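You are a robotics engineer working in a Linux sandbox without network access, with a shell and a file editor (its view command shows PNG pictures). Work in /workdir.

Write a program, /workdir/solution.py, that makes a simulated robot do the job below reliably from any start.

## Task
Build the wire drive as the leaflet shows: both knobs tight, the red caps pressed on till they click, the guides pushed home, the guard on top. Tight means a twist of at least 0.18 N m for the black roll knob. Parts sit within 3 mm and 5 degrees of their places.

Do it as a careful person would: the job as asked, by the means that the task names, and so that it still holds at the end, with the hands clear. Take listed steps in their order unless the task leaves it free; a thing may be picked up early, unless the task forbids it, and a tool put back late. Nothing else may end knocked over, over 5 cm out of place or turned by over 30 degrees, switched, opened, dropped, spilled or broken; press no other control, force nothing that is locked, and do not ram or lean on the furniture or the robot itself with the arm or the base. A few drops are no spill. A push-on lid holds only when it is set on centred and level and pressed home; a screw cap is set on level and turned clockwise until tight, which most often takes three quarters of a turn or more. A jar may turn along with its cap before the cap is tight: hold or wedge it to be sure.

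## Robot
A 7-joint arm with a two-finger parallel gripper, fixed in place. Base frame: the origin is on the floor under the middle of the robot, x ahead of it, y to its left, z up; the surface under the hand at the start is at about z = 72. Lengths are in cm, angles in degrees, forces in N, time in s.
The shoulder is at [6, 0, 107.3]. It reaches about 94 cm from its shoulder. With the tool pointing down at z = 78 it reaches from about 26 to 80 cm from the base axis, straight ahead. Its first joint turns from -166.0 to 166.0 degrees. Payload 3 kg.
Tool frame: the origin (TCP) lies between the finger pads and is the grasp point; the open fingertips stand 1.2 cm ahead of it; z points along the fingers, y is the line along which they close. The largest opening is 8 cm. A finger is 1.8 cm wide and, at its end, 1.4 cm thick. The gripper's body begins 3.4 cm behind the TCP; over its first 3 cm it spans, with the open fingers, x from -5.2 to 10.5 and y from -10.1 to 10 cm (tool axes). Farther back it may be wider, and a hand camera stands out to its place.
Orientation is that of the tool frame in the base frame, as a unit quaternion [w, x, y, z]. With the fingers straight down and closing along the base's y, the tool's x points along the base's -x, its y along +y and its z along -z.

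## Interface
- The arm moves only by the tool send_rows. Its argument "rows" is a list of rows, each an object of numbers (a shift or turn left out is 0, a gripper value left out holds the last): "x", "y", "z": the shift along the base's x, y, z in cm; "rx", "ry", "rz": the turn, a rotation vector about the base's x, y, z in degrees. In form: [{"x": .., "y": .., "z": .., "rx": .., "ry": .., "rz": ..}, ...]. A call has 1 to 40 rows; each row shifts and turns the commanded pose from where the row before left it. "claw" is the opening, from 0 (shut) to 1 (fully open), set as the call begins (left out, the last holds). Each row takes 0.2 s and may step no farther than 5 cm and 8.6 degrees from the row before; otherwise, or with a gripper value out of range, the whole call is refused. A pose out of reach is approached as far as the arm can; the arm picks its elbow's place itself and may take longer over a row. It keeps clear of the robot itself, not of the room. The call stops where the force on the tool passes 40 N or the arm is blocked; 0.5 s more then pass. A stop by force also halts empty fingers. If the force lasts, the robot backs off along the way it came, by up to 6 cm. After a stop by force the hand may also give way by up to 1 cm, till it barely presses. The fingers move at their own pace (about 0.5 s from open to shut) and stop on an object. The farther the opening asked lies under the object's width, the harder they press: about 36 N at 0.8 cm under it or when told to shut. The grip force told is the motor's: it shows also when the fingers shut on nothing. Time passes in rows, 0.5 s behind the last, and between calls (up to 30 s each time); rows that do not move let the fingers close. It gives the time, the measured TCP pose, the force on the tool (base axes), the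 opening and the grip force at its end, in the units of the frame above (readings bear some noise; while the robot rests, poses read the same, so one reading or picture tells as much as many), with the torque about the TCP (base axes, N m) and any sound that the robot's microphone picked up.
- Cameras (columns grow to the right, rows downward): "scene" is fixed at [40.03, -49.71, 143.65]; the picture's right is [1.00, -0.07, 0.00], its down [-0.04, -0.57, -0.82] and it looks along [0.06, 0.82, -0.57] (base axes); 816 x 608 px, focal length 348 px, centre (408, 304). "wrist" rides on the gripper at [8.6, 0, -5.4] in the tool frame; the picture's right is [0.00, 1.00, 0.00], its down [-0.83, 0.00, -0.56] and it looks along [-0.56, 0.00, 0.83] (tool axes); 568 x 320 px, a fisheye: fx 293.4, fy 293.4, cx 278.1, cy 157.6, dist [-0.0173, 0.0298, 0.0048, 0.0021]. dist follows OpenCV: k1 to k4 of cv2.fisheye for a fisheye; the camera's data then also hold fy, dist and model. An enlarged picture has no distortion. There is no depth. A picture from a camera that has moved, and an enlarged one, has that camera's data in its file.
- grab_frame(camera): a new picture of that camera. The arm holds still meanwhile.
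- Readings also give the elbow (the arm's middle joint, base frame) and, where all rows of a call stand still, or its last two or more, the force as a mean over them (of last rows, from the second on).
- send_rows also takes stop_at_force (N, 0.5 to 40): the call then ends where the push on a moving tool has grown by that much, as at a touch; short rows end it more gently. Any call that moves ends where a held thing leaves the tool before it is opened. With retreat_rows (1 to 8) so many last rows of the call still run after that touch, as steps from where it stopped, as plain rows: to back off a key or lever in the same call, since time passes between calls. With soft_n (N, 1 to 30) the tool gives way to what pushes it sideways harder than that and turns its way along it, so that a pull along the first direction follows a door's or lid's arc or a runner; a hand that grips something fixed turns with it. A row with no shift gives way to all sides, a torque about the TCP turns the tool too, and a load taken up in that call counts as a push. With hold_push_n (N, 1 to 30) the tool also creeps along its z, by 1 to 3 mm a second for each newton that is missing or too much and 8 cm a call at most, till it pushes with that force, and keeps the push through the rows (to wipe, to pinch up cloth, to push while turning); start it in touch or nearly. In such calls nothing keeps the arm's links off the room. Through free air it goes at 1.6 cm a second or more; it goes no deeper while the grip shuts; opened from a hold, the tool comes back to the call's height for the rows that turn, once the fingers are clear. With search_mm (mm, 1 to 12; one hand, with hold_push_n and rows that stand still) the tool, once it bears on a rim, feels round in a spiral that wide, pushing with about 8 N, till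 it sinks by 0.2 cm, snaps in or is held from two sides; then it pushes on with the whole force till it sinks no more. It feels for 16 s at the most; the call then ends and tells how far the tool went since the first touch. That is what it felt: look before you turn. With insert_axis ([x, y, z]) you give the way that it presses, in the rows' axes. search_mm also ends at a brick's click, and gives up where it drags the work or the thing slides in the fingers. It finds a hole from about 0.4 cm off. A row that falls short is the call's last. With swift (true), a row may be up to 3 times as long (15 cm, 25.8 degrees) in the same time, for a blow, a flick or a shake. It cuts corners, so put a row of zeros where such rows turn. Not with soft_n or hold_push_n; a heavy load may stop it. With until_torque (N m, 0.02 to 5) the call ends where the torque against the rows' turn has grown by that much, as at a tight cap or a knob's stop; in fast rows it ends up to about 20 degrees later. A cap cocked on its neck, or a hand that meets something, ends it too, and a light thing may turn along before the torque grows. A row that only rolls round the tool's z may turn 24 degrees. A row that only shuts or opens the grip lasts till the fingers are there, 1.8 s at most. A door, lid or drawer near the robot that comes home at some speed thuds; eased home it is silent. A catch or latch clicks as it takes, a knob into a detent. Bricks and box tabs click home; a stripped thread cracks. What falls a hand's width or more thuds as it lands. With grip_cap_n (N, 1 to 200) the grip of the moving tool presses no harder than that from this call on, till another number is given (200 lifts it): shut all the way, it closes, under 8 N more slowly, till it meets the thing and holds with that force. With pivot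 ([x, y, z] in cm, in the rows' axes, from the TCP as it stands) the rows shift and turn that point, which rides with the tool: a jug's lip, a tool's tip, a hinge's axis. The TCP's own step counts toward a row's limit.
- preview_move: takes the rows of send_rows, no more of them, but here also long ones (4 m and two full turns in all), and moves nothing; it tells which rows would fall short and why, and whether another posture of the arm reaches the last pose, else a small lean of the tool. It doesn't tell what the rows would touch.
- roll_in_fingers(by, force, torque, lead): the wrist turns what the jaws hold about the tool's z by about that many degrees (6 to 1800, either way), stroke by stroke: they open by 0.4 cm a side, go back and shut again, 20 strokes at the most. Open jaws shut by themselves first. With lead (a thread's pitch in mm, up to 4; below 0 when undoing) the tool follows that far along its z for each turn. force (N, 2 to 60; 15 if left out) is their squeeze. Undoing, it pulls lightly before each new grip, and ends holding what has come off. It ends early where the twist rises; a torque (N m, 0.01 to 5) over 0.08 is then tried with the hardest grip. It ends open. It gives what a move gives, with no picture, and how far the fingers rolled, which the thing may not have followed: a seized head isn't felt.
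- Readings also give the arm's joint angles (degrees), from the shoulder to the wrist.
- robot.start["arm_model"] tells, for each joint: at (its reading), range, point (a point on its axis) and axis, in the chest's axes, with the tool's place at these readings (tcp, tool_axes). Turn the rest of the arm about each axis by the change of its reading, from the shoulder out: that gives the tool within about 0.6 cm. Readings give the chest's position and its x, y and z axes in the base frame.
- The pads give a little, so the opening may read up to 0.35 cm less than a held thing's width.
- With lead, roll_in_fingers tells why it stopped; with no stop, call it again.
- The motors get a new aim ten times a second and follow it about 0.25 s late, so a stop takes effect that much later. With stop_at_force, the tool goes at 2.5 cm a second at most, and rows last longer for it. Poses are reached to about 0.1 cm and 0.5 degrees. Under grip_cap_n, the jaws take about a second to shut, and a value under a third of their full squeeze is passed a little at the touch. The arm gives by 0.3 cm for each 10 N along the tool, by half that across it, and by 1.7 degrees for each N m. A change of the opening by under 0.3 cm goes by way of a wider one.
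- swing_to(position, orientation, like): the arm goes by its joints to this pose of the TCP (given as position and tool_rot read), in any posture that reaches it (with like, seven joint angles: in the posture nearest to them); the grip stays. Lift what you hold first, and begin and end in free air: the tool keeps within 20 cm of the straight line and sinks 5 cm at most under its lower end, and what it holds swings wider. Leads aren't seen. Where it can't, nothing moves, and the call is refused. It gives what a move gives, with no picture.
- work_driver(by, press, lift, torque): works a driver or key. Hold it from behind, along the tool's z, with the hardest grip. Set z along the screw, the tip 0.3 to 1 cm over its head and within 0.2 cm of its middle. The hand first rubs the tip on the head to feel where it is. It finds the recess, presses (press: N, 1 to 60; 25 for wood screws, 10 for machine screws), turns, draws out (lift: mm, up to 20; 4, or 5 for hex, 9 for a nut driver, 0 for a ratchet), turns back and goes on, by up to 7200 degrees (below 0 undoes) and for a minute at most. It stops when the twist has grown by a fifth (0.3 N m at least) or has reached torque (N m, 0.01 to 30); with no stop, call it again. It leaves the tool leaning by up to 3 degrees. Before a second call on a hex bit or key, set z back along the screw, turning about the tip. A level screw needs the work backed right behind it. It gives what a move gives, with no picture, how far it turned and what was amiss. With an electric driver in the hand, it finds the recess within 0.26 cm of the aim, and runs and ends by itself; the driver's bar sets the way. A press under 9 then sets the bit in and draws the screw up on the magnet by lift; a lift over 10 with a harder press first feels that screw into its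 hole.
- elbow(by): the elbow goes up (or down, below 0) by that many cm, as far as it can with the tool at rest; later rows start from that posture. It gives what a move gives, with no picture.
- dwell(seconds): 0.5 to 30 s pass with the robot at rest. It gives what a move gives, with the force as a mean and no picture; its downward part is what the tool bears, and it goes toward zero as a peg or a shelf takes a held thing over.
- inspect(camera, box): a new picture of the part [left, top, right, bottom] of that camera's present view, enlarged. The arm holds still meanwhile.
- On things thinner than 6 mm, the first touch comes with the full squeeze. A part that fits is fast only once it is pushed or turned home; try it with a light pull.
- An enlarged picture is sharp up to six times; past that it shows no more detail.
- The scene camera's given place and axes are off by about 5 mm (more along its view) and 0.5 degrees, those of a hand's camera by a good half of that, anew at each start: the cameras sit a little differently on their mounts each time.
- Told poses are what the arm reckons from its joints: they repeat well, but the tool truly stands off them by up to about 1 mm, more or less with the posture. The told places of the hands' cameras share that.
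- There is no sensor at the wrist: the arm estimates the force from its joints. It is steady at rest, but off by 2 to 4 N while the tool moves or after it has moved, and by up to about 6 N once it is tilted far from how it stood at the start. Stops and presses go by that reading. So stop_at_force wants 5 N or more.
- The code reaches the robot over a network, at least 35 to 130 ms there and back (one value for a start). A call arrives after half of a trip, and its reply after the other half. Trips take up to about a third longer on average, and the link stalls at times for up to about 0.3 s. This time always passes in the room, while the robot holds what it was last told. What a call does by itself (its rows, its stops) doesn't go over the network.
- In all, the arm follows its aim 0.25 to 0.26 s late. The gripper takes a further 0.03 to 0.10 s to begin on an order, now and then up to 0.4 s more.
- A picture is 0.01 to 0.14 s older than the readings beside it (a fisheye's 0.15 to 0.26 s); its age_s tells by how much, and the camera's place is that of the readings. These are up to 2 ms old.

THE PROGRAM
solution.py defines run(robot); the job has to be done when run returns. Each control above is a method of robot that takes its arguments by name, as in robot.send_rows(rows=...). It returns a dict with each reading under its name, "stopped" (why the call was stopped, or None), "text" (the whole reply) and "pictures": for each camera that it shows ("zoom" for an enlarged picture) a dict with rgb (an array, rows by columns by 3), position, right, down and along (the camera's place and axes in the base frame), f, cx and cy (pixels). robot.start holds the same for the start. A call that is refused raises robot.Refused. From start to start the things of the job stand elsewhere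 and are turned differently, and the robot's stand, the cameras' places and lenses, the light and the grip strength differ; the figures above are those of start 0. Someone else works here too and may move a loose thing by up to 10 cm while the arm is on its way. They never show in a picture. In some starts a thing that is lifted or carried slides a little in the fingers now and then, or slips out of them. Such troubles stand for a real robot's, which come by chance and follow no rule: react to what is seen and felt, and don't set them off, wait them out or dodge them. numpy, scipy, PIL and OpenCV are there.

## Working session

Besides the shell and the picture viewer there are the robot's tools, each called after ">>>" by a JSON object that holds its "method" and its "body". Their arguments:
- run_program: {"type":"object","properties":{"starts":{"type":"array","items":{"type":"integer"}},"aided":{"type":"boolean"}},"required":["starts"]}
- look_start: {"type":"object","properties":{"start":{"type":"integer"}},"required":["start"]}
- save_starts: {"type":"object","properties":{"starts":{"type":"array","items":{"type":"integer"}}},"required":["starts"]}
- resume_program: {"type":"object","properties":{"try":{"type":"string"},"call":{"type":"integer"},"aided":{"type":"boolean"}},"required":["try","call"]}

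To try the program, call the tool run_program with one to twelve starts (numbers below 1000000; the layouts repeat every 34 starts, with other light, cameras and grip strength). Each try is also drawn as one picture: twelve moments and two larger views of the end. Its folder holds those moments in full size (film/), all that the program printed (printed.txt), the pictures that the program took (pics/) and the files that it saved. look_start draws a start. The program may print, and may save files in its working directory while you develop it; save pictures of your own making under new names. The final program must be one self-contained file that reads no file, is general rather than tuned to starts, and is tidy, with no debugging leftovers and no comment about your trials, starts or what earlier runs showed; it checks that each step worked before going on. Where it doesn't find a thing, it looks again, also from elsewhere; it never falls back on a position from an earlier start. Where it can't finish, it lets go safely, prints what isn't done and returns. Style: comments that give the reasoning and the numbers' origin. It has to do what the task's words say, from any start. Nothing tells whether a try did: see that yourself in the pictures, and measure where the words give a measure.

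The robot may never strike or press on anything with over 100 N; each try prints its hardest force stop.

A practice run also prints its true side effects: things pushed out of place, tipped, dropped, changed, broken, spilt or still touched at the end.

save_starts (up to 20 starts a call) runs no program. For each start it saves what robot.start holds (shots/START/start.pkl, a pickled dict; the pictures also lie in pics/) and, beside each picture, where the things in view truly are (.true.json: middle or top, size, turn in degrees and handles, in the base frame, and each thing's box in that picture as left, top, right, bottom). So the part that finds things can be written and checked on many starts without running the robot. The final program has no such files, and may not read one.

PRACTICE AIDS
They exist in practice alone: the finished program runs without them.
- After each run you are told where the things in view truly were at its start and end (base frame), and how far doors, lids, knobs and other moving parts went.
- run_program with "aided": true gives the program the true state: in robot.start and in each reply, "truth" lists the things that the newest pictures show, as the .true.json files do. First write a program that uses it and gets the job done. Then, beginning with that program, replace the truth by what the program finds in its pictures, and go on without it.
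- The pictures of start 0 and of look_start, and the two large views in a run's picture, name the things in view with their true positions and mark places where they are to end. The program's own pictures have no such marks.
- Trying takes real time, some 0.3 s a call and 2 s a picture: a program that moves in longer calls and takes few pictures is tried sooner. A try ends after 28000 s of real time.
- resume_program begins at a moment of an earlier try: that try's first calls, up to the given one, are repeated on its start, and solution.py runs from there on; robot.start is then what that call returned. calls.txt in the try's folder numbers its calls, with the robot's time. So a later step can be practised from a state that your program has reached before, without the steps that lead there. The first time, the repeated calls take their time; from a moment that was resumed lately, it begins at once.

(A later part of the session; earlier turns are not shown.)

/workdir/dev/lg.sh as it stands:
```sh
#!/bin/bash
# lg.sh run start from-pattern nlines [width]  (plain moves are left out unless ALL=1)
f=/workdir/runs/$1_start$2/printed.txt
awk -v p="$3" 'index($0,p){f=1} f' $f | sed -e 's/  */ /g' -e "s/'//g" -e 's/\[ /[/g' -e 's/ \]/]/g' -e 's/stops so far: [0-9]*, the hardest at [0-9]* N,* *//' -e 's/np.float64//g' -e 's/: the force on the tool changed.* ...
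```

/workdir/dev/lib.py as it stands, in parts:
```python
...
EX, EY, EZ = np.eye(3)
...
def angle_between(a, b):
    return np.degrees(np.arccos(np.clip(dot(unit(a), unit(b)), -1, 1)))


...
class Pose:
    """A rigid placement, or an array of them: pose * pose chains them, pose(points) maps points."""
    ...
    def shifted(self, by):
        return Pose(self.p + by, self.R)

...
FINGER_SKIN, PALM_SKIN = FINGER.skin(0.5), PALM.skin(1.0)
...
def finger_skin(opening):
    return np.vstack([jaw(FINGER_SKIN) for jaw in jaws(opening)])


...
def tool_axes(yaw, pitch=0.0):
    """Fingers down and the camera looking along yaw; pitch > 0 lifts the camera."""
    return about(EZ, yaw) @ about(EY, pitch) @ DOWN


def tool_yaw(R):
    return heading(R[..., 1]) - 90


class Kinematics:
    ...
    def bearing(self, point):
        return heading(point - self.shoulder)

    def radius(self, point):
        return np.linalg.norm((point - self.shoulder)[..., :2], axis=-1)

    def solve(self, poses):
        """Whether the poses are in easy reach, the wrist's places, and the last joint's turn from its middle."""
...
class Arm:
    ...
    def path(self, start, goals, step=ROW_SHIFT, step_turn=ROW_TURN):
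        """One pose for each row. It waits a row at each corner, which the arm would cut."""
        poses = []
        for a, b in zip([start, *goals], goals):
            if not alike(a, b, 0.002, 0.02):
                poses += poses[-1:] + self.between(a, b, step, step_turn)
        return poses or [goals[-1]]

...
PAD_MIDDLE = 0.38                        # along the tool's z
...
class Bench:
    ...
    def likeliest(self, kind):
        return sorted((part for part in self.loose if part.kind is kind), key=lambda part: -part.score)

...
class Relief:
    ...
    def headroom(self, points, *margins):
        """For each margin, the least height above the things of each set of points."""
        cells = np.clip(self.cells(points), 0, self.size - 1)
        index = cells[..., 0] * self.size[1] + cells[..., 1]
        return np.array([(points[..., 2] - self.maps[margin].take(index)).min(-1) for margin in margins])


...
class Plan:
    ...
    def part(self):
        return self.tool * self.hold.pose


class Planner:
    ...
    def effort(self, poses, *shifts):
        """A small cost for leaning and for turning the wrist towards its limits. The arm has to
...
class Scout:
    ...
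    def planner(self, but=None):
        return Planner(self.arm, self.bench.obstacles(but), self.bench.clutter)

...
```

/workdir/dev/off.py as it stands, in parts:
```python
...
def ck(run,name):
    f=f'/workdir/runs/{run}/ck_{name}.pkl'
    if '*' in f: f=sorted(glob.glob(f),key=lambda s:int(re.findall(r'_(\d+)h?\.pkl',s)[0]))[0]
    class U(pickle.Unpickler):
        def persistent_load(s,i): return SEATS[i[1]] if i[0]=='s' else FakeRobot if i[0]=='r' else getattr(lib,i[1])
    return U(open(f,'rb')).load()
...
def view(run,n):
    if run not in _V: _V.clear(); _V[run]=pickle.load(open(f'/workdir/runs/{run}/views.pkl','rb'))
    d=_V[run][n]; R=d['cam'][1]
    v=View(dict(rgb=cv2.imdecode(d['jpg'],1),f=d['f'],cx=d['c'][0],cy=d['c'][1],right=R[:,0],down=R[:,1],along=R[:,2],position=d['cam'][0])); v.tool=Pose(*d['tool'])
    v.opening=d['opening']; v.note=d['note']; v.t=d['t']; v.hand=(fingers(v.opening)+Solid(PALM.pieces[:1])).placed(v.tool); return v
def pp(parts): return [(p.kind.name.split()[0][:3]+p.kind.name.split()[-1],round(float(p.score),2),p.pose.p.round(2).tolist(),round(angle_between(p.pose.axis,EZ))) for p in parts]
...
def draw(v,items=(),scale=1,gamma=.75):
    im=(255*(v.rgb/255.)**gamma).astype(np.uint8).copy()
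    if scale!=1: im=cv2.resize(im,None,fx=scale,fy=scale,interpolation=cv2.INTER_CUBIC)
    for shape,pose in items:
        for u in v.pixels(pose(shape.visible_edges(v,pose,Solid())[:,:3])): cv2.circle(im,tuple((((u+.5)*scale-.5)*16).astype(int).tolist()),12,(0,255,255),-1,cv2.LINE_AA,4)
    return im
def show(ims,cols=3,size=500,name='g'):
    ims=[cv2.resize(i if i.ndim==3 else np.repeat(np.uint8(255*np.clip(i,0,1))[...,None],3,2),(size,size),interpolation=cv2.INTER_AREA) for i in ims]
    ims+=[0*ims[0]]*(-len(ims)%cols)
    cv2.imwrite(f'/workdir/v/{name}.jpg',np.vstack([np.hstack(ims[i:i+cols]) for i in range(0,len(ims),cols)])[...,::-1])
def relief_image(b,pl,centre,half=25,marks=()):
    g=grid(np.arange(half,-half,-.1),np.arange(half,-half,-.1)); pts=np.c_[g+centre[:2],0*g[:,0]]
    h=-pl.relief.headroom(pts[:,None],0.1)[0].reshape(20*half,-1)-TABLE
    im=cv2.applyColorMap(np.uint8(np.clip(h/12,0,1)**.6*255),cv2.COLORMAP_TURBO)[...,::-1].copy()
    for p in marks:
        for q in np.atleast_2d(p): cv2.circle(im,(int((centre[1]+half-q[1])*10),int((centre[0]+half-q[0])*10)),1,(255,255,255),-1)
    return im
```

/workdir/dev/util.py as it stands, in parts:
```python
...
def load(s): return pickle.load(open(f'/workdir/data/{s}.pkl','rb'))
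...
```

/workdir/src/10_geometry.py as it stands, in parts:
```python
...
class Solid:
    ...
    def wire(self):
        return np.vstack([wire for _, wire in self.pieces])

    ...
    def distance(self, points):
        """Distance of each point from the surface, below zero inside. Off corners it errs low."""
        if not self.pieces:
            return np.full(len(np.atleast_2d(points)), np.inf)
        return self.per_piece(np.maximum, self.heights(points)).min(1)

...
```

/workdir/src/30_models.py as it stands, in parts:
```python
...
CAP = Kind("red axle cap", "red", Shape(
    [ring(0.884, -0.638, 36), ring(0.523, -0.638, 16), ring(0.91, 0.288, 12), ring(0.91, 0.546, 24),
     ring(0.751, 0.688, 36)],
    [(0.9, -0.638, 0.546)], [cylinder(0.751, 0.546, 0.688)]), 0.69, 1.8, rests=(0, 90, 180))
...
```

```bash
cd /workdir; dev/lg.sh 023 116 '=== 9' 70 260; cat dev/off.py
```

```text
[611.4] === 9 red axle cap 
[613.5] found #73 0.9s [(redcap, 0.68, [48.91, 70.98, 72.64], 0)]
[617.4] found #74 2.1s [(redcap, 0.69, [47.23, 38.42, 72.63], 0), (blaknob, 0.53, [51.36, 34.14, 73.22], 90)]
[617.4] plan 0.91 [47.229 38.424 73.465] yaw -270 lean 0 [0. 0. 0.83] askew 0 4.1s
[627.0] SETBACK the fingers missed it
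[627.0] === 9 red axle cap 
[632.4] found #76 2.5s []
[636.6] found #77 8.5s [(braguide, 0.68, [52.37, 51.09, 73.95], 90), (redcap, 0.67, [39.07, 40.98, 72.64], 0), (blaknob, 0.44, [48.81, 33.77, 73.65], 24)]
[648.1] found #78 1.2s [(redcap, 0.7, [48.83, 71.02, 72.64], 0)]
[652.5] found #79 2.2s [(redcap, 0.64, [38.99, 40.86, 72.64], 0), (blaknob, 0.41, [40.63, 34.48, 73.39], 69)]
[652.5] plan 0.92 [38.99 40.862 73.466] yaw -260 lean 0 [0. -0. 0.83] askew 0 15.9s
[662.5] hold #81 a=0.91 open 1.7 [0.025 0.005 0.814] axis [0.008 0.001 -1.] spin -80.0
[662.5] grip 33.8
[662.5] seating 0.42 yaw 80 drop 0.0
[664.9] hold #82 a=0.88 open 1.7 [-0.071 -0.001 0.897] axis [0.005 0.001 -1.] spin -80.0
[664.9] housing #82 True a=0.74 [30.688 56.032 78.135] [0.1 0. -0.5]
[667.4] hold #83 a=0.84 open 1.7 [-0.029 -0.002 0.861] axis [0.006 0.002 -1.] spin -80.0
[667.4] housing #83 True a=0.61 [30.669 56.037 78.135] [0.1 0. -0.5]
[671.5] proud 1.11 F [0.7 0. 0.3]
[674.3] proud 0.17 F [0.2 0.1 2.4]
[674.3] entered red axle cap | 0.021 0.013
[675.3] n=1 {claw: 0.26875} -> [27.27 58.1 81.47] err [0.011 0.027 0.06] F [0.5 0.4 1.7] op 2.11 | [heard: snap]
[677.3] housing #84 True a=0.57 [30.722 56.089 78.135] [0.1 0. -0.5]
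[677.3] seated #84 a=0.81 [-0.029 -0.02 0.22] [-0.2 0.3 -0.]
[684.8] n=17 {stop_at_force: 13} -> [27.35 58.13 82.58] err [0.009 -0.016 1.031] F [0.1 0.1 2.] op 0.0 | [stopped in row 14
[687.6] n=15 {stop_at_force: 19.5} -> [27.35 58.15 82.58] err [0.009 0.003 1.421] F [-0.4 -0.4 1.7] op 0.0 | [stopped in row 11
[690.8] n=19 {stop_at_force: 26} -> [27.35 58.18 82.58] err [0.01 0.033 1.811] F [-0.4 -0.7 4.2] op 0.0 | [stopped in row 13
[693.7] pressed False snap
[693.7] housing #85 True a=0.65 [30.645 56.096 78.135] [0.1 0. -0.5]
[693.7] seated #85 a=0.85 [-0.014 -0.009 0.204] [-0.5 -0. 0.]
[700.9] n=16 {stop_at_force: 13} -> [27.26 58.15 82.57] err [-0.005 -0.005 1.021] F [1.3 -0.5 1.6] op 0.0 | [stopped in row 13
[703.8] pressed True snap
[703.8] housing #86 True a=0.68 [30.652 56.056 78.135] [0.1 0. -0.5]
[703.8] seated #86 a=0.86 [-0.01 0.001 0.185] [-0.6 -0.1 0.]
[703.8] === 10 red axle cap 
[706.0] found #87 1.2s [(redcap, 0.71, [48.96, 71.0, 72.63], 0)]
[721.7] shape GUARD a=0.68 [52.542 62.418 75.369] [-1.6 -2.3 179.5] 3.0 s
[721.7] found #88 11.8s [(whiguide, 0.86, [3.91, 63.9, 73.95], 90), (whiguide, 0.56, [22.46, 52.01, 78.95], 90), (blaknob, 0.53, [22.66, 50.82, 74.57], 71), (whiguide, 0.52, [28.59, 50.55, 78.95], 90), (whiguide, 0.49, [23.95, 50.63, 78.95], 90), (braguide, 0.
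[721.7] found #89 15.6s [(whiguide, 0.88, [3.81, 63.81, 73.94], 90), (blaknob, 0.53, [20.77, 52.16, 78.97], 85), (brablock, 0.51, [-6.42, 77.63, 72.48], 90), (whiguide, 0.49, [22.23, 57.35, 78.95], 90), (blaknob, 0.47, [22.1, 51.82, 74.42], 90), (blaknob, 0.45
[721.7] found #90 13.3s [(redcap, 0.71, [49.04, 70.98, 72.64], 0), (braguide, 0.61, [52.17, 51.33, 73.95], 90), (whiguide, 0.48, [36.12, 55.1, 78.95], 90), (whiguide, 0.46, [36.49, 59.45, 78.95], 90), (blaknob, 0.44, [27.17, 63.64, 73.22], 90), (whiguide, 0.41
[721.7] found #91 12.3s [(braguide, 0.73, [52.39, 51.34, 73.95], 90), (whiguide, 0.51, [35.04, 50.86, 78.95], 90), (blaknob, 0.43, [32.43, 49.39, 79.42], 90), (whiguide, 0.41, [2.03, 64.27, 73.95], 90), (blaknob, 0.4, [24.22, 54.22, 79.43], 90), (whiguide, 0.3
[721.7] found #92 9.8s [(redcap, 0.74, [49.16, 71.26, 72.64], 0), (braguide, 0.72, [52.31, 51.32, 73.95], 90), (blaknob, 0.58, [38.54, 51.59, 73.3], 74), (blaknob, 0.54, [66.21, 55.48, 73.3], 74), (blaknob, 0.51, [65.47, 72.41, 73.22], 90), (whiguide, 0.38, [3
[721.7] found #93 22.3s [(redcap, 0.72, [48.98, 71.08, 72.64], 0), (braguide, 0.7, [52.18, 51.84, 73.95], 90), (blaknob, 0.67, [38.92, 51.71, 74.42], 90), (whiguide, 0.61, [39.17, 52.4, 78.95], 90), (whiguide, 0.51, [39.13, 57.29, 78.95], 90), (whiguide, 0.48,
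[721.7] survey 90 s white [157. 155. 146.] [(brablock, 0.39, [-6.4, 77.6, 72.5]), (blaknob, 0.5, [38.9, 51.7, 74.4]), (redcap, 0.74, [49.2, 71.3, 72.6]), (redcap, 0.36, [70.1, 76.6, 73.0]), (whiguide, 0.88, [3.8, 63.8, 73.9]), (whiguide, 0.61, [39.2, 52.4, 78.
[721.7] SETBACK the hand cannot get at it
[721.7] === 10 red axle cap 
[754.5] found #94 1.0s [(redcap, 0.7, [48.89, 71.06, 72.63], 0)]
[772.0] shape GUARD a=0.65 [52.391 62.516 75.329] [0.1 -3.1 179.6] 3.2 s
[772.0] found #95 14.3s [(whiguide, 0.82, [3.71, 63.88, 73.95], 90), (whiguide, 0.57, [29.8, 50.62, 78.95], 90), (whiguide, 0.52, [23.97, 50.7, 78.95], 90), (blaknob, 0.47, [23.24, 50.54, 74.42], 90), (whiguide, 0.47, [22.43, 56.82, 78.95], 90), (blaknob, 0.47
[772.0] found #96 16.4s [(whiguide, 0.78, [3.67, 63.87, 73.95], 90), (whiguide, 0.62, [22.39, 53.12, 78.95], 90), (whiguide, 0.56, [22.23, 59.61, 78.95], 90), (blaknob, 0.46, [27.96, 63.66, 73.22], 90), (whiguide, 0.45, [26.96, 60.88, 78.95], 90), (whiguide, 0
[772.0] found #97 19.5s [(redcap, 0.72, [48.88, 71.0, 72.64], 0), (whiguide, 0.56, [34.87, 60.94, 78.95], 90), (whiguide, 0.53, [24.92, 59.84, 78.95], 90), (whiguide, 0.48, [31.65, 57.12, 78.95], 90), (blaknob, 0.46, [29.42, 62.75, 77.78], 80), (whiguide, 0.44
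[772.0] found #98 13.3s [(braguide, 0.67, [52.11, 51.24, 73.95], 90), (whiguide, 0.44, [32.93, 50.86, 78.95], 90), (whiguide, 0.44, [36.91, 50.91, 78.95], 90)]
[772.0] found #99 13.0s [(redcap, 0.73, [48.94, 71.33, 72.64], 0), (braguide, 0.69, [52.31, 51.8, 73.95], 90), (blaknob, 0.55, [39.02, 51.45, 74.44], 78), (brablock, 0.52, [53.77, 51.44, 75.4], 3), (blaknob, 0.52, [64.77, 72.16, 73.23], 90), (whiguide, 0.38, [
[772.0] found #100 17.0s [(brablock, 0.69, [52.06, 51.97, 74.22], 96), (redcap, 0.69, [48.61, 71.13, 72.64], 0), (blaknob, 0.55, [33.14, 68.22, 76.88], 90), (whiguide, 0.55, [39.23, 60.03, 78.95], 90), (whiguide, 0.49, [39.06, 55.05, 78.95], 90), (whiguide, 0.
[772.0] survey 98 s white [157. 155. 146.] [(brablock, 0.52, [53.8, 51.4, 75.4]), (brawasher, 0.27, [-4.2, 77.9, 72.5]), (blaknob, 0.43, [29.8, 36.5, 73.2]), (redcap, 0.73, [48.9, 71.3, 72.6]), (redcap, 0.33, [69.9, 76.6, 72.9]), (whiguide, 0.82, [3.7, 63.9, 7
[772.0] SETBACK the hand cannot get at it
[772.0] === 10 red axle cap 
[808.3] found #101 0.3s [(redcap, 0.75, [48.98, 70.93, 72.63], 0)]
[811.2] n=4 {} -> [44.88 69.56 98.74] err [-0.128 -0.132 -2.162] F [0.1 -0.2 1.5] op 8.0 | [out of reach, approached as far as the arm can: row 4 (row 4: the arm is stretched; short by 2.2 cm and 0.0 de]
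[811.2] SETBACK the hand did not get there
[811.2] === 10 red axle cap 
[815.1] shape DRIVE a=0.75 [30.787 55.946 78.042] [-0.2 -0. -0.3] 4.5 s
[821.8] found #103 0.4s [(redcap, 0.69, [48.96, 70.83, 72.64], 0)]
[837.1] shape GUARD a=0.68 [52.511 62.711 74.969] [2.7 0.3 -0.2] 3.0 s
[837.1] found #104 9.8s [(whiguide, 0.86, [3.94, 63.82, 73.95], 90), (whiguide, 0.54, [28.59, 50.51, 78.95], 90), (whiguide, 0.52, [22.45, 51.99, 78.95], 90), (braguide, 0.5, [-12.43, 77.24, 72.75], 90), (blaknob, 0.44, [23.35, 50.46, 74.42], 90), (braguide, 0
[837.1] found #105 12.6s [(whiguide, 0.87, [3.85, 63.77, 73.95], 90), (blaknob, 0.57, [28.13, 64.47, 73.22], 90), (blaknob, 0.55, [20.87, 52.14, 78.87], 86), (whiguide, 0.5, [22.28, 57.35, 78.95], 90), (braguide, 0.49, [-5.68, 77.17, 72.75], 90), (blaknob, 0.4
[837.1] found #106 13.6s [(redcap, 0.73, [49.05, 71.0, 72.64], 0), (braguide, 0.6, [52.16, 51.34, 73.95], 90), (whiguide, 0.47, [26.29, 60.76, 78.95], 90), (whiguide, 0.46, [36.12, 55.11, 78.95], 90), (whiguide, 0.42, [36.52, 59.5, 78.95], 90), (whiguide, 0.41
[837.1] found #107 12.4s [(braguide, 0.7, [52.36, 51.25, 73.95], 90), (whiguide, 0.5, [34.75, 50.76, 78.95], 90), (whiguide, 0.48, [30.84, 50.74, 78.95], 90), (whiguide, 0.46, [2.02, 64.25, 73.95], 90), (whiguide, 0.44, [26.45, 50.8, 78.95], 90), (blaknob, 0.4
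[837.1] found #108 10.3s [(redcap, 0.75, [49.16, 71.27, 72.64], 0), (braguide, 0.67, [52.37, 51.48, 73.95], 90), (blaknob, 0.6, [66.21, 55.09, 73.3], 74), (blaknob, 0.54, [38.97, 51.27, 74.52], 74), (blaknob, 0.47, [65.47, 72.44, 73.22], 90), (blaknob, 0.37, [
[837.1] found #109 23.7s [(braguide, 0.89, [52.19, 51.72, 73.95], 90), (redcap, 0.72, [48.97, 71.38, 72.64], 0), (whiguide, 0.61, [39.0, 52.53, 78.95], 90), (redcap, 0.49, [68.31, 84.09, 72.92], 22), (whiguide, 0.47, [36.65, 58.13, 78.95], 90), (whiguide, 0.46
import sys,pickle,time,glob,re; sys.path.insert(0,'/workdir/dev')
import lib
from lib import *
np.set_printoptions(suppress=True,precision=3,linewidth=170)
class FakeRobot:
    class Refused(Exception): pass
def ck(run,name):
    f=f'/workdir/runs/{run}/ck_{name}.pkl'
    if '*' in f: f=sorted(glob.glob(f),key=lambda s:int(re.findall(r'_(\d+)h?\.pkl',s)[0]))[0]
    class U(pickle.Unpickler):
        def persistent_load(s,i): return SEATS[i[1]] if i[0]=='s' else FakeRobot if i[0]=='r' else getattr(lib,i[1])
    return U(open(f,'rb')).load()
_V={}
def view(run,n):
    if run not in _V: _V.clear(); _V[run]=pickle.load(open(f'/workdir/runs/{run}/views.pkl','rb'))
    d=_V[run][n]; R=d['cam'][1]
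    v=View(dict(rgb=cv2.imdecode(d['jpg'],1),f=d['f'],cx=d['c'][0],cy=d['c'][1],right=R[:,0],down=R[:,1],along=R[:,2],position=d['cam'][0])); v.tool=Pose(*d['tool'])
    v.opening=d['opening']; v.note=d['note']; v.t=d['t']; v.hand=(fingers(v.opening)+Solid(PALM.pieces[:1])).placed(v.tool); return v
def pp(parts): return [(p.kind.name.split()[0][:3]+p.kind.name.split()[-1],round(float(p.score),2),p.pose.p.round(2).tolist(),round(angle_between(p.pose.axis,EZ))) for p in parts]
def ps(P): return f"{P.p.round(3)} {turn_vector(P.R).round(1)}"
def draw(v,items=(),scale=1,gamma=.75):
    im=(255*(v.rgb/255.)**gamma).astype(np.uint8).copy()
    if scale!=1: im=cv2.resize(im,None,fx=scale,fy=scale,interpolation=cv2.INTER_CUBIC)
    for shape,pose in items:
        for u in v.pixels(pose(shape.visible_edges(v,pose,Solid())[:,:3])): cv2.circle(im,tuple((((u+.5)*scale-.5)*16).astype(int).tolist()),12,(0,255,255),-1,cv2.LINE_AA,4)
    return im
def show(ims,cols=3,size=500,name='g'):
    ims=[cv2.resize(i if i.ndim==3 else np.repeat(np.uint8(255*np.clip(i,0,1))[...,None],3,2),(size,size),interpolation=cv2.INTER_AREA) for i in ims]
    ims+=[0*ims[0]]*(-len(ims)%cols)
    cv2.imwrite(f'/workdir/v/{name}.jpg',np.vstack([np.hstack(ims[i:i+cols]) for i in range(0,len(ims),cols)])[...,::-1])
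def relief_image(b,pl,centre,half=25,marks=()):
    g=grid(np.arange(half,-half,-.1),np.arange(half,-half,-.1)); pts=np.c_[g+centre[:2],0*g[:,0]]
    h=-pl.relief.headroom(pts[:,None],0.1)[0].reshape(20*half,-1)-TABLE
    im=cv2.applyColorMap(np.uint8(np.clip(h/12,0,1)**.6*255),cv2.COLORMAP_TURBO)[...,::-1].copy()
    for p in marks:
        for q in np.atleast_2d(p): cv2.circle(im,(int((centre[1]+half-q[1])*10),int((centre[0]+half-q[0])*10)),1,(255,255,255),-1)
    return im
```

```bash
cd /workdir; export OMP_NUM_THREADS=1 OPENBLAS_NUM_THREADS=1; ls runs/023_start116/ck_10* runs/023_start122/ck_10*; cat > /tmp/a.py <<'EOF'
import sys; sys.path.insert(0,'/workdir/dev')
from off import *
ims=[]
for run in ('023_start116','023_start122'):
    b=ck(run,'10_*'); part=b.bench.likeliest(CAP)[0]; print(pp(b.bench.likeliest(CAP)), b.arm.joints.radius(part.pose.p), b.arm.joints.bearing(part.pose.p))
    pl=b.planner(part)
    ims.append(relief_image(b,pl,part.pose.p,20,[part.pose.p]))
    for name in ('grasps','pinches'):
        g=sorted(getattr(pl,name)(part)); print(name,len(g),[(round(x.cost,1),round(angle_between(x.tool.axis,-EZ)),round(tool_yaw(x.tool.R))) for x in g[:8]])
ims+= [draw(view('023_start116',n)) for n in (87,93)]+[draw(view('023_start103',n)) for n in (89,90)]
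show(ims,3,500)
EOF
python3 /tmp/a.py; cat src/30_models.py | sed -n 60,220p
```

```text
runs/023_start116/ck_10_704.pkl
runs/023_start116/ck_10_722.pkl
runs/023_start116/ck_10_772.pkl
runs/023_start116/ck_10_811.pkl
runs/023_start116/ck_10_837.pkl
runs/023_start122/ck_10_691.pkl
runs/023_start122/ck_10_709.pkl
runs/023_start122/ck_10_760.pkl
runs/023_start122/ck_10_811.pkl
runs/023_start122/ck_10_859.pkl
[('redcap', 0.7, [48.83, 71.02, 72.64], 0), ('redcap', 0.39, [68.36, 83.99, 72.9], 90), ('redcap', 0.34, [69.9, 76.58, 72.91], 21), ('redcap', 0.31, [69.4, 89.82, 72.94], 23), ('redcap', 0.3, [68.78, 81.79, 72.96], 85)] 82.92036636743184 58.90947450086999
grasps 0 []
pinches 0 []
[('redcap', 0.73, [48.08, 72.79, 72.64], 0), ('redcap', 0.33, [68.28, 83.81, 72.9], 90), ('redcap', 0.33, [70.06, 76.99, 72.9], 90), ('redcap', 0.31, [68.36, 81.24, 73.07], 68)] 84.08180361131627 59.97086115869035
grasps 0 []
pinches 0 []
def rails(x, y):
    return box((x - 0.8, x + 0.8), (y - 1.1, y + 1.1), (0, 0.3))


def leaflet_shape():
    """Its origin is the middle of its foot. The sheet leans back from there, on a prop."""
    ruled = [((-20.1, y), (20.1, y)) for y in (0.9, 9.9, 18.9)] + [((x, 0.9), (x, 27.9)) for x in (-20.1, -10.05, 20.1)]
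    ruled += [((x, 9.9), (x, 27.9)) for x in (0, 10.05)] + [((5, 0.9), (5, 9.9))]
    edges = [rectangle((-21, 21), (0, 30.6), 0, 24)] + [line([*a, 0], [*b, 0], 12) for a, b in ruled]
    tent = convex(np.vstack([grid((-21, 21), (0.2, 19.3), [0]), grid((-21, 21), [15.7], [LEAFLET_HEIGHT])]), 2)
    return Shape([moved_edges(SHEET, np.vstack(edges))], solids=[tent])


LEAFLET_HEIGHT = 26.5
SHEET = Pose([0, 0, 0.2], turn(EX * 59.4))
LEAFLET = leaflet_shape()
HOUSING = housing_shape()
ROLL_BOARD = board_shape(
    [peg(x, -10, 0.75, 0.6, 1.4) + peg(x, -3.5, 0.6, 0.5, 1.4) + cylinder(0.3, 0, 0.8, x, 3.5) for x in (-4.2, 4.2)]
    + [box((2.7, 5.7), (8.8, 11.2), (0, 1.0)), rails(-5.1, 10.1)])
GUARD_BOARD = board_shape(
    [peg(x, -10, 0.5, 0.4, 1.1) for x in (-4.5, 4.5)] + [rails(1.1, -4)]
    + [box((x - 0.4, x + 0.4), (3, 11), (0, 0.75)) for x in (-5, 5)])


@dataclass(eq=False)
class Kind:
    """A sort of part. Its origin is its middle, and it goes into its seat along its -z."""
    name: str
    colour: str
    shape: Shape
    half_height: float
    width: float            # across the jaws
    grips: tuple = (0.0,)   # where along its z the pads may take it, the best first
    period: float = 0       # degrees about z after which it is the same; 0 if round
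    reversible: bool = False        # whether both ends are alike
    rests: tuple = (0,)     # tilts from upright at which it can be put down, the most useful first
    steady: float = 20      # degrees off level from which it settles when let go: half its tipping angle
    patch: np.ndarray = None        # outline of its coloured part, if that isn't all of it

    @cached_property
    def reach(self):
        return np.linalg.norm(self.shape.solid.wire, axis=1).max()

    @cached_property
    def narrowest(self):
        """The least opening with which the jaws can stand on it, upright or lying."""
        return min(self.width, 2 * self.half_height) if 90 in self.rests else self.width

    @cached_property
    def outline(self):
        return self.shape.solid.wire if self.patch is None else self.patch


def guide_shape():
    tip = convex(np.vstack([ring(0.45, -1.5, 16)[:, :3], ring(0.2, -2.135, 16)[:, :3]]))
    return Shape([ring(0.746, 2.135, 28), ring(0.746, 0.16, 28), ring(0.2, -2.135, 12)],
                 [(0.746, 0.16, 2.135), (0.45, -1.5, 0.16)], [tip])


BLOCK_SPANS = (-0.775, 0.775), (-0.48, 0.48), (-1.88, 1.88)     # to the middle of its rounded edges
GUARD_SPANS = (-8.2, 8.2), (-5.2, 5.2)

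BLOCK = Kind("brass guide block", "brass", Shape(
    [cuboid(*BLOCK_SPANS, 9)] + [moved_edges(ALONG_X, ring(0.12, x, 8)) for x in BLOCK_SPANS[0]],
    solids=[box(*BLOCK_SPANS)]), 1.9, 1.0, grips=(1.0,), period=180, reversible=True, rests=(0, 90), steady=7)
WASHER = Kind("brass thrust washer", "brass", Shape(
    [ring(r, z, n) for r, n in ((1.385, 36), (0.828, 24)) for z in (-0.2, 0.2)], [(1.385, -0.2, 0.2)]),
    0.2, 2.8, reversible=True)
DRIVE_ROLL = Kind("blue drive roll", "blue", Shape(
    [e for z in (-1, 1) for e in (ring(2.0, 0.533 * z, 48), ring(1.5, 0.6 * z, 24), hexagon(1.235, 0.6 * z, 5))],
    [(2.0, -0.533, 0.533)]),
    0.6, 4.0, period=60, reversible=True, patch=ring(1.5, 0.6, 24)[:, :3])
KNOB = Kind("black roll knob", "black", Shape(
    [ring(0.978, -1.376, 36), ring(0.526, -1.39, 12), lobes(1.214, 0.06, 0.0), lobes(1.214, 0.06, 1.376)],
    [(0.978, -1.376, 0.0)], [cylinder(1.23, 0, 1.376)]),
    1.4, 2.5, grips=(0.7,), period=45, rests=(0, 90, 180), steady=15)
PRESSURE_ROLL = Kind("black pressure roll", "black", Shape(
    [e for z in (-1, 1) for e in (ring(1.997, 0.57 * z, 48), ring(0.62, 0.6 * z, 20))], [(1.997, -0.57, 0.57)]),
    0.6, 4.0, reversible=True)
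CAP = Kind("red axle cap", "red", Shape(
    [ring(0.884, -0.638, 36), ring(0.523, -0.638, 16), ring(0.91, 0.288, 12), ring(0.91, 0.546, 24),
     ring(0.751, 0.688, 36)],
    [(0.9, -0.638, 0.546)], [cylinder(0.751, 0.546, 0.688)]), 0.69, 1.8, rests=(0, 90, 180))
INLET_GUIDE, OUTLET_GUIDE = (Kind(name, colour, guide_shape(), 2.14, 1.5, grips=(1.75, 2.35), rests=(90,), steady=12)
                             for name, colour in (("white inlet guide", "white"), ("brass outlet guide", "brass")))
GUARD = Kind("amber guard", "amber", Shape(
    [rectangle(*GUARD_SPANS, -0.8, 24), ring(0.98, 1.22, 24), ring(0.98, -0.8, 24)]
    + [ring(0.39, -0.8, 12, *pin) for pin in PINS],
    [(0.98, -0.8, 1.2)], [box(*GUARD_SPANS, (-1.2, -0.8))]), 1.2, 2.0, grips=(0.4,), period=180)
GUIDES = INLET_GUIDE, OUTLET_GUIDE
LOOSE_KINDS = [BLOCK, WASHER, DRIVE_ROLL, KNOB, PRESSURE_ROLL, CAP, INLET_GUIDE, OUTLET_GUIDE]


@dataclass(eq=False)
class Seat:
    """Where a part belongs in the housing's frame. It goes in from `run` out along its z, meets
    the close fit at `rim`, and may be let go at `drop`: to slide home by its weight, or to be pushed."""
    kind: Kind
    pose: Pose
    run: float
    rim: float
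    drop: float = 0.0

    @property
    def solid(self):
        return self.kind.shape.solid.placed(self.pose)


SEATS = (
    [Seat(BLOCK, Pose([0, 0, 0.9]), 1.0, 1.0)]
    + [Seat(WASHER, Pose([x, y, 0.2]), 2.6, 1.35, 0.6) for x, y in SHAFTS]
    + [Seat(DRIVE_ROLL, Pose([x, y, WIRE_HEIGHT]), 2.2, 0.95, 0.5) for x, y in SHAFTS]
    + [Seat(KNOB, Pose([x, y, 3.0]), 1.0, 1.0) for x, y in SHAFTS]
    + [Seat(PRESSURE_ROLL, Pose([x, y, WIRE_HEIGHT]), 2.1, 2.1, 0.9) for x, y in AXLES]
    + [Seat(CAP, Pose([x, y, 2.3]), 0.9, 0.9) for x, y in AXLES]
    + [Seat(kind, Pose([side * (BOSS_FACE - 0.16), 0, WIRE_HEIGHT], turn(EY * side * 90)), 2.3, 1.7, 1.26)
       for kind, side in ((INLET_GUIDE, -1), (OUTLET_GUIDE, 1))]
    + [Seat(GUARD, Pose([0, 0, 6.2]), 1.0, 1.0)])


# The hand, in the tool frame.

def pad_edges(opening):
    """The dark pads' borders that the wrist camera sees."""
    edges = []
    for side in (-1, 1):
        def at(x, y, z):
            return [x, side * (opening / 2 + y), z]
        edges += [line(at(0.87, 0.932, -0.5), at(0.87, 0.932, 0.85), 14),
                  line(at(-0.83, 0.812, -0.56), at(0.82, 0.812, -0.56), 14),
                  line(at(-0.86, 0.12, -0.56), at(-0.86, 0.7, -0.56), 8),
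                  line(at(0.87, 0.12, 0.95), at(0.87, 0.8, 0.95), 8)]
    return Shape(edges)


# Their outlines were felt by touching a pin.
FINGER = (box((-0.9, 0.9), (0, 1.4), (-0.6, 1.2))
          + convex(np.vstack([grid((-0.9, 0.9), (0.8, 1.45), [-0.5]), grid((-1.0, 1.0), (1.1, 2.35), [-2.1]),
                              grid((-1.1, 1.1), (1.3, 2.9), [-3.4])])))
PALM = (convex(np.vstack([grid((-1.75, 1.75), (-9.6, 9.6), [-3.4]), grid((-2.05, 2.05), (-10.2, 10.2), [-4.6]),
                          grid((-2.5, 2.5), (-10.2, 10.2), [-6.4]), grid((-3.1, 3.1), (-10.2, 10.2), [-10.6])]), 0.6)
        + box((-5.2, -2.9), (-1.6, 1.6), (-7.8, -4.3), 1.0)
        + box((7.6, 11.0), (-1.5, 1.5), (-8.2, -4.7), 1.0)      # the camera
        + box((3.0, 9.5), (-1.5, 1.5), (-12, -7.5), 2.0)        # its stalk
        + cylinder(5.5, -24, -10.6))


FINGER_SKIN, PALM_SKIN = FINGER.skin(0.5), PALM.skin(1.0)


def jaws(opening):
    return [level([0, side * opening / 2, 0], 90 - side * 90) for side in (-1, 1)]


def fingers(opening):
    return union(FINGER.placed(jaw) for jaw in jaws(opening))


def finger_skin(opening):
    return np.vstack([jaw(FINGER_SKIN) for jaw in jaws(opening)])
```

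View /workdir/v/g.jpg

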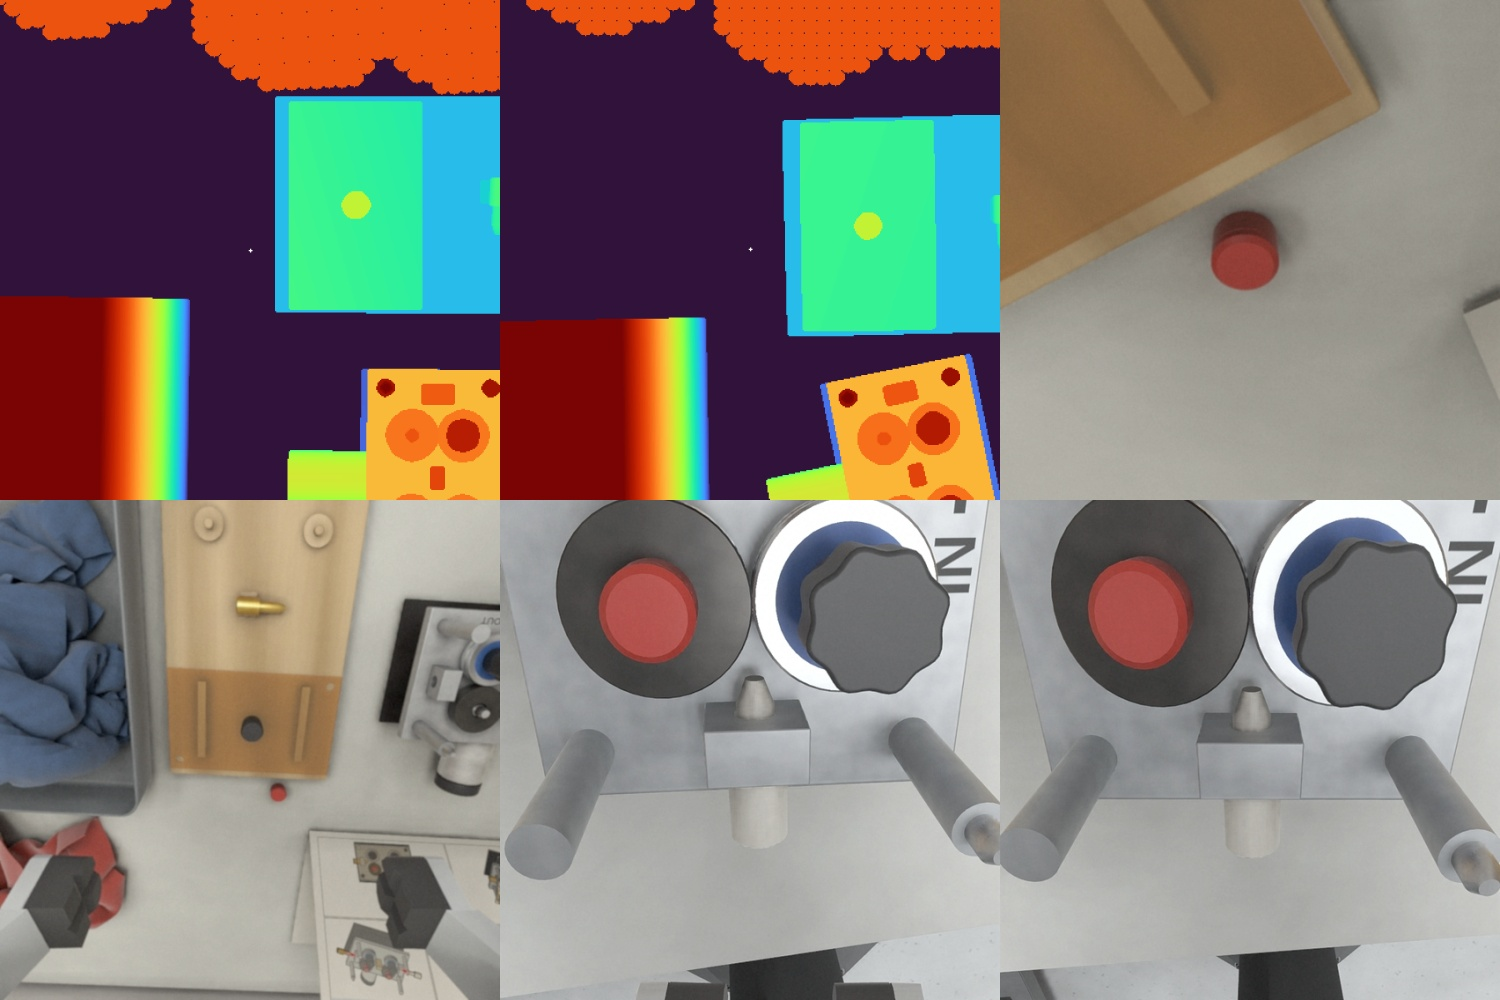

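```bash
cd /workdir; export OMP_NUM_THREADS=1 OPENBLAS_NUM_THREADS=1; cat > /tmp/a.py <<'EOF'
import sys; sys.path.insert(0,'/workdir/dev')
from off import *
for run in ('023_start116','023_start122'):
    b=ck(run,'10_*'); part=b.bench.likeliest(CAP)[0]
    pl=b.planner(part)
    print(run)
    for pitch in range(-50,51,5):
        s=''
        for yaw in range(0,360,5):
            R=tool_axes(yaw,pitch); t=Pose((part.pose.p-PAD_MIDDLE*R[:,2])[None],R[None]); t=t.shifted(-0.6*t.axis)
            ok=b.arm.joints.solve(t)[0][0]
            e=np.isfinite(pl.effort(t,EZ*5,EZ*10))[0]
            f=pl.relief.headroom(t(finger_skin(2.7)),0.1)[0,0]>0.12
            p=pl.relief.headroom(t(PALM_SKIN),0.3)[0,0]>0.2
            s+= ('.' if f and p else ' ') if not ok else 'e' if not e else 'f' if not f else 'p' if not p else '#'
        print(f'{pitch:4d} {s}')
EOF
python3 /tmp/a.py
```

```text
023_start116
 -50 eeee     eeeeeeee eeeeeff                                               
 -45 eeeee     eeeeeeeeeeeeeff                                               
 -40 eeeeeee   eeeeeeeeeeeeef                                                
 -35 eeeeeeeeeeeeeeeeeeeeeeef                                                
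 -30  eeeeeeeeeeeeeeeeeeeeeef                                                
 -25   eeeeeeeeeeeeeeeeeeeee                                                 
 -20    eeeeeeeeeeeeeeeeeee                            ......                
 -15       eeeeeeeeeeee..                              ......                
 -10               .........                           ......                
  -5               .........                           .......               
   0               .........                           .......               
   5               .........                           .......               
  10               .........                           .........             
  15               .........                   eeeeeeeee.......              
  20               .........                eeeeeeeeee  .......              
  25                                       eeeeeeeee                         
  30                                      eeeeeeeee            ef            
  35                                     eeeeeeeeee           eef            
  40                                     eeeeeeeeeee         eeef            
  45                                     eeeeeeeeee          eeeff           
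  50                                     eeeeeee e     eee eeeeeff           
023_start122
 -50  eeee     eeeeee eeeeeef                                                
 -45  eeeee     eeeeeeeeeeeee                                                
 -40   eeeeeeeeeeeeeeeeeeeee                                                 
 -35   eeeeeeeeeeeeeeeeeeeee                                                 
 -30    eeeeeeeeeeeeeeeeeee                                                  
 -25     eeeeeeeeeeeeeeeee                                                   
 -20        eeeeeeeeeee                                  ......              
 -15            .......      ....                       .......              
 -10             ......      ....                      ........              
  -5             .................                     ........              
   0              ................                    ..........             
   5               ...............                   ...........             
  10               ...............                   ...........             
  15                ..............                  .................        
  20                 .............              eeeeeeee............         
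  25                                         eeeeeeee                        
  30                                        eeeeeee                          
  35                                       eeeeeeee           ee             
  40                                       eeeeeeeee          ee             
  45                                      eeeeeeeeee         eeee            
  50                                      eeeeeee e    e    eeeef            
```

```bash
cd /workdir; export OMP_NUM_THREADS=1 OPENBLAS_NUM_THREADS=1; cat > /tmp/a.py <<'EOF'
import sys; sys.path.insert(0,'/workdir/dev')
from off import *
for run in ('023_start116','023_start122'):
    b=ck(run,'10_*'); part=b.bench.likeliest(CAP)[0]
    pl=b.planner(part)
    print(run, b.bench.housing.p, b.bench.leaflet.wire.min(0), b.bench.leaflet.wire.max(0))
    for pitch,yaw in ((-15,60),(-20,60),(-25,60),(-30,60),(-40,60),(-20,90),(-30,100),(-25,30),(20,230),(30,220)):
            R=tool_axes(yaw,pitch); t=Pose((part.pose.p-PAD_MIDDLE*R[:,2])[None],R[None]); t=t.shifted(-0.6*t.axis)
            ok,w,roll=b.arm.joints.solve(t)
            print(pitch,yaw,ok,[b.arm.joints.solve(t.shifted(EZ*h))[0][0] for h in (5,10)],w[0].round(1),roll.round(),'span',np.linalg.norm(w[0]-b.arm.joints.shoulder).round(1),[round(float(s.distance(w)[0]),1) for s in (b.bench.drive,b.bench.leaflet,pl.obstacles)],'finger',pl.relief.headroom(t(finger_skin(2.7)),0.1)[0,0].round(2),'palm',pl.relief.headroom(t(PALM_SKIN),0.3)[0,0].round(2))
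EOF
python3 /tmp/a.py; grep -n "def distance" -A12 src/10_geometry.py; python3 -c "
import pickle; s=pickle.load(open('/workdir/shots/0/start.pkl','rb')); print(s['arm_model'])"
```

```text
023_start116 [30.652 56.056 78.135] [ 2.836 76.016 71.915] [45.068 95.634 98.716]
-15 60 [ True] [np.True_, np.True_] [41.6 58.9 91.3] [44.] span 70.6 [7.2, 24.4, 7.2] finger -1.01 palm 0.91
-20 60 [ True] [np.True_, np.True_] [40.8 57.6 90. ] [43.] span 69.4 [5.9, 25.0, 5.9] finger -1.08 palm -0.14
-25 60 [ True] [np.True_, np.True_] [40.  56.3 88.6] [43.] span 68.4 [4.4, 25.3, 4.4] finger -1.14 palm -1.22
-30 60 [ True] [np.True_, np.True_] [39.3 55.2 87. ] [43.] span 67.6 [3.9, 25.5, 3.9] finger -0.89 palm -2.3
-40 60 [ True] [np.True_, np.True_] [37.2 54.  83.7] [34.] span 66.7 [1.7, 24.9, 1.7] finger -1.11 palm -4.45
-20 90 [ True] [np.True_, np.True_] [42.9 57.5 90.8] [2.] span 70.3 [6.7, 25.4, 6.7] finger 0.12 palm -0.1
-30 100 [ True] [np.True_, np.True_] [43.3 56.  89.7] [-22.] span 69.5 [6.4, 26.1, 6.4] finger -0.01 palm -3.02
-25 30 [ True] [np.True_, np.True_] [39.2 58.2 89.7] [90.] span 69.3 [5.5, 24.3, 5.5] finger -1.14 palm -0.81
20 230 [ True] [np.True_, np.True_] [40.4 57.9 90.1] [-122.] span 69.5 [5.9, 24.7, 5.9] finger -1.08 palm -0.25
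30 220 [ True] [np.True_, np.True_] [39.4 56.  87.9] [-97.] span 68.0 [4.1, 25.2, 4.1] finger -1.2 palm -0.82
023_start122 [30.128 59.469 78.247] [ 0.027 75.779 71.892] [42.553 95.615 99.001]
-15 60 [False] [np.True_, np.True_] [41.  60.6 91.3] [45.] span 71.8 [7.0, 23.2, 7.0] finger 0.19 palm 0.88
-20 60 [ True] [np.True_, np.True_] [40.2 59.2 90. ] [45.] span 70.6 [6.5, 23.8, 6.5] finger 0.12 palm -0.19
-25 60 [ True] [np.True_, np.True_] [39.5 57.9 88.6] [45.] span 69.5 [5.3, 24.1, 5.3] finger 0.06 palm -1.26
-30 60 [ True] [np.True_, np.True_] [38.8 56.8 87. ] [45.] span 68.7 [3.8, 24.4, 3.8] finger -0.0 palm -2.34
-40 60 [ True] [np.True_, np.True_] [37.7 54.9 83.6] [45.] span 67.7 [1.3, 24.3, 1.3] finger -0.11 palm -4.48
-20 90 [False] [np.True_, np.True_] [42.4 59.  90.7] [5.] span 71.3 [7.4, 24.3, 7.4] finger 0.12 palm -1.34
-30 100 [ True] [np.True_, np.True_] [42.8 57.4 89.4] [-18.] span 70.5 [6.2, 25.1, 6.2] finger -0.0 palm -3.51
-25 30 [ True] [np.True_, np.True_] [38.4 60.  89.7] [90.] span 70.4 [5.4, 22.9, 5.4] finger -1.14 palm -8.34
20 230 [ True] [np.True_, np.True_] [39.8 59.6 90.1] [-121.] span 70.6 [6.1, 23.5, 6.1] finger 0.12 palm -0.07
30 220 [ True] [np.True_, np.True_] [38.6 57.8 87.9] [-97.] span 69.2 [4.7, 23.9, 4.7] finger -0.58 palm -1.16
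127:    def distance(self, points):
128-        """Distance of each point from the surface, below zero inside. Off corners it errs low."""
129-        if not self.pieces:
130-            return np.full(len(np.atleast_2d(points)), np.inf)
131-        return self.per_piece(np.maximum, self.heights(points)).min(1)
132-
133-    def near(self, points, reach):
134-        """The pieces within reach of any of the points."""
135-        if not self.pieces:
136-            return self
137-        close = self.per_piece(np.maximum, self.heights(points)).min(0) < reach
138-        return Solid(compress(self.pieces, close))
139-
{'at': [72.05, -5.04, 0.91, 122.2, 0.08, 62.85, 72.84], 'range': [[-164.0, 164.0], [-99.0, 99.0], [-164.0, 164.0], [6.0, 174.0], [-164.0, 164.0], [-33.0, 179.0], [-209.0, 119.0]], 'point': [[6.0, 0.0, 0.0], [6.0, 0.0, 0.0], [5.14, -2.64, 31.48], [7.55, 5.22, 32.2], [18.68, 41.48, 22.01], [18.68, 41.48, 22.01], [21.26, 49.89, 11.31]], 'axis': [[0.0, 0.0, 1.0], [-0.9513, 0.3081, 0.0], [-0.0271, -0.0836, 0.9961], [-0.9561, 0.293, -0.0014], [0.2613, 0.8505, -0.4565], [-0.9559, 0.2936, -0.0002], [0.0001, -0.0002, -1.0]], 'slides': [False, False, False, False, False, False, False], 'tcp': [21.26, 49.89, 1.31], 'tool_axes': [[-1.0, -0.0015, -0.0001], [-0.0015, 1.0, -0.0002], [0.0001, -0.0002, -1.0]]}
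```

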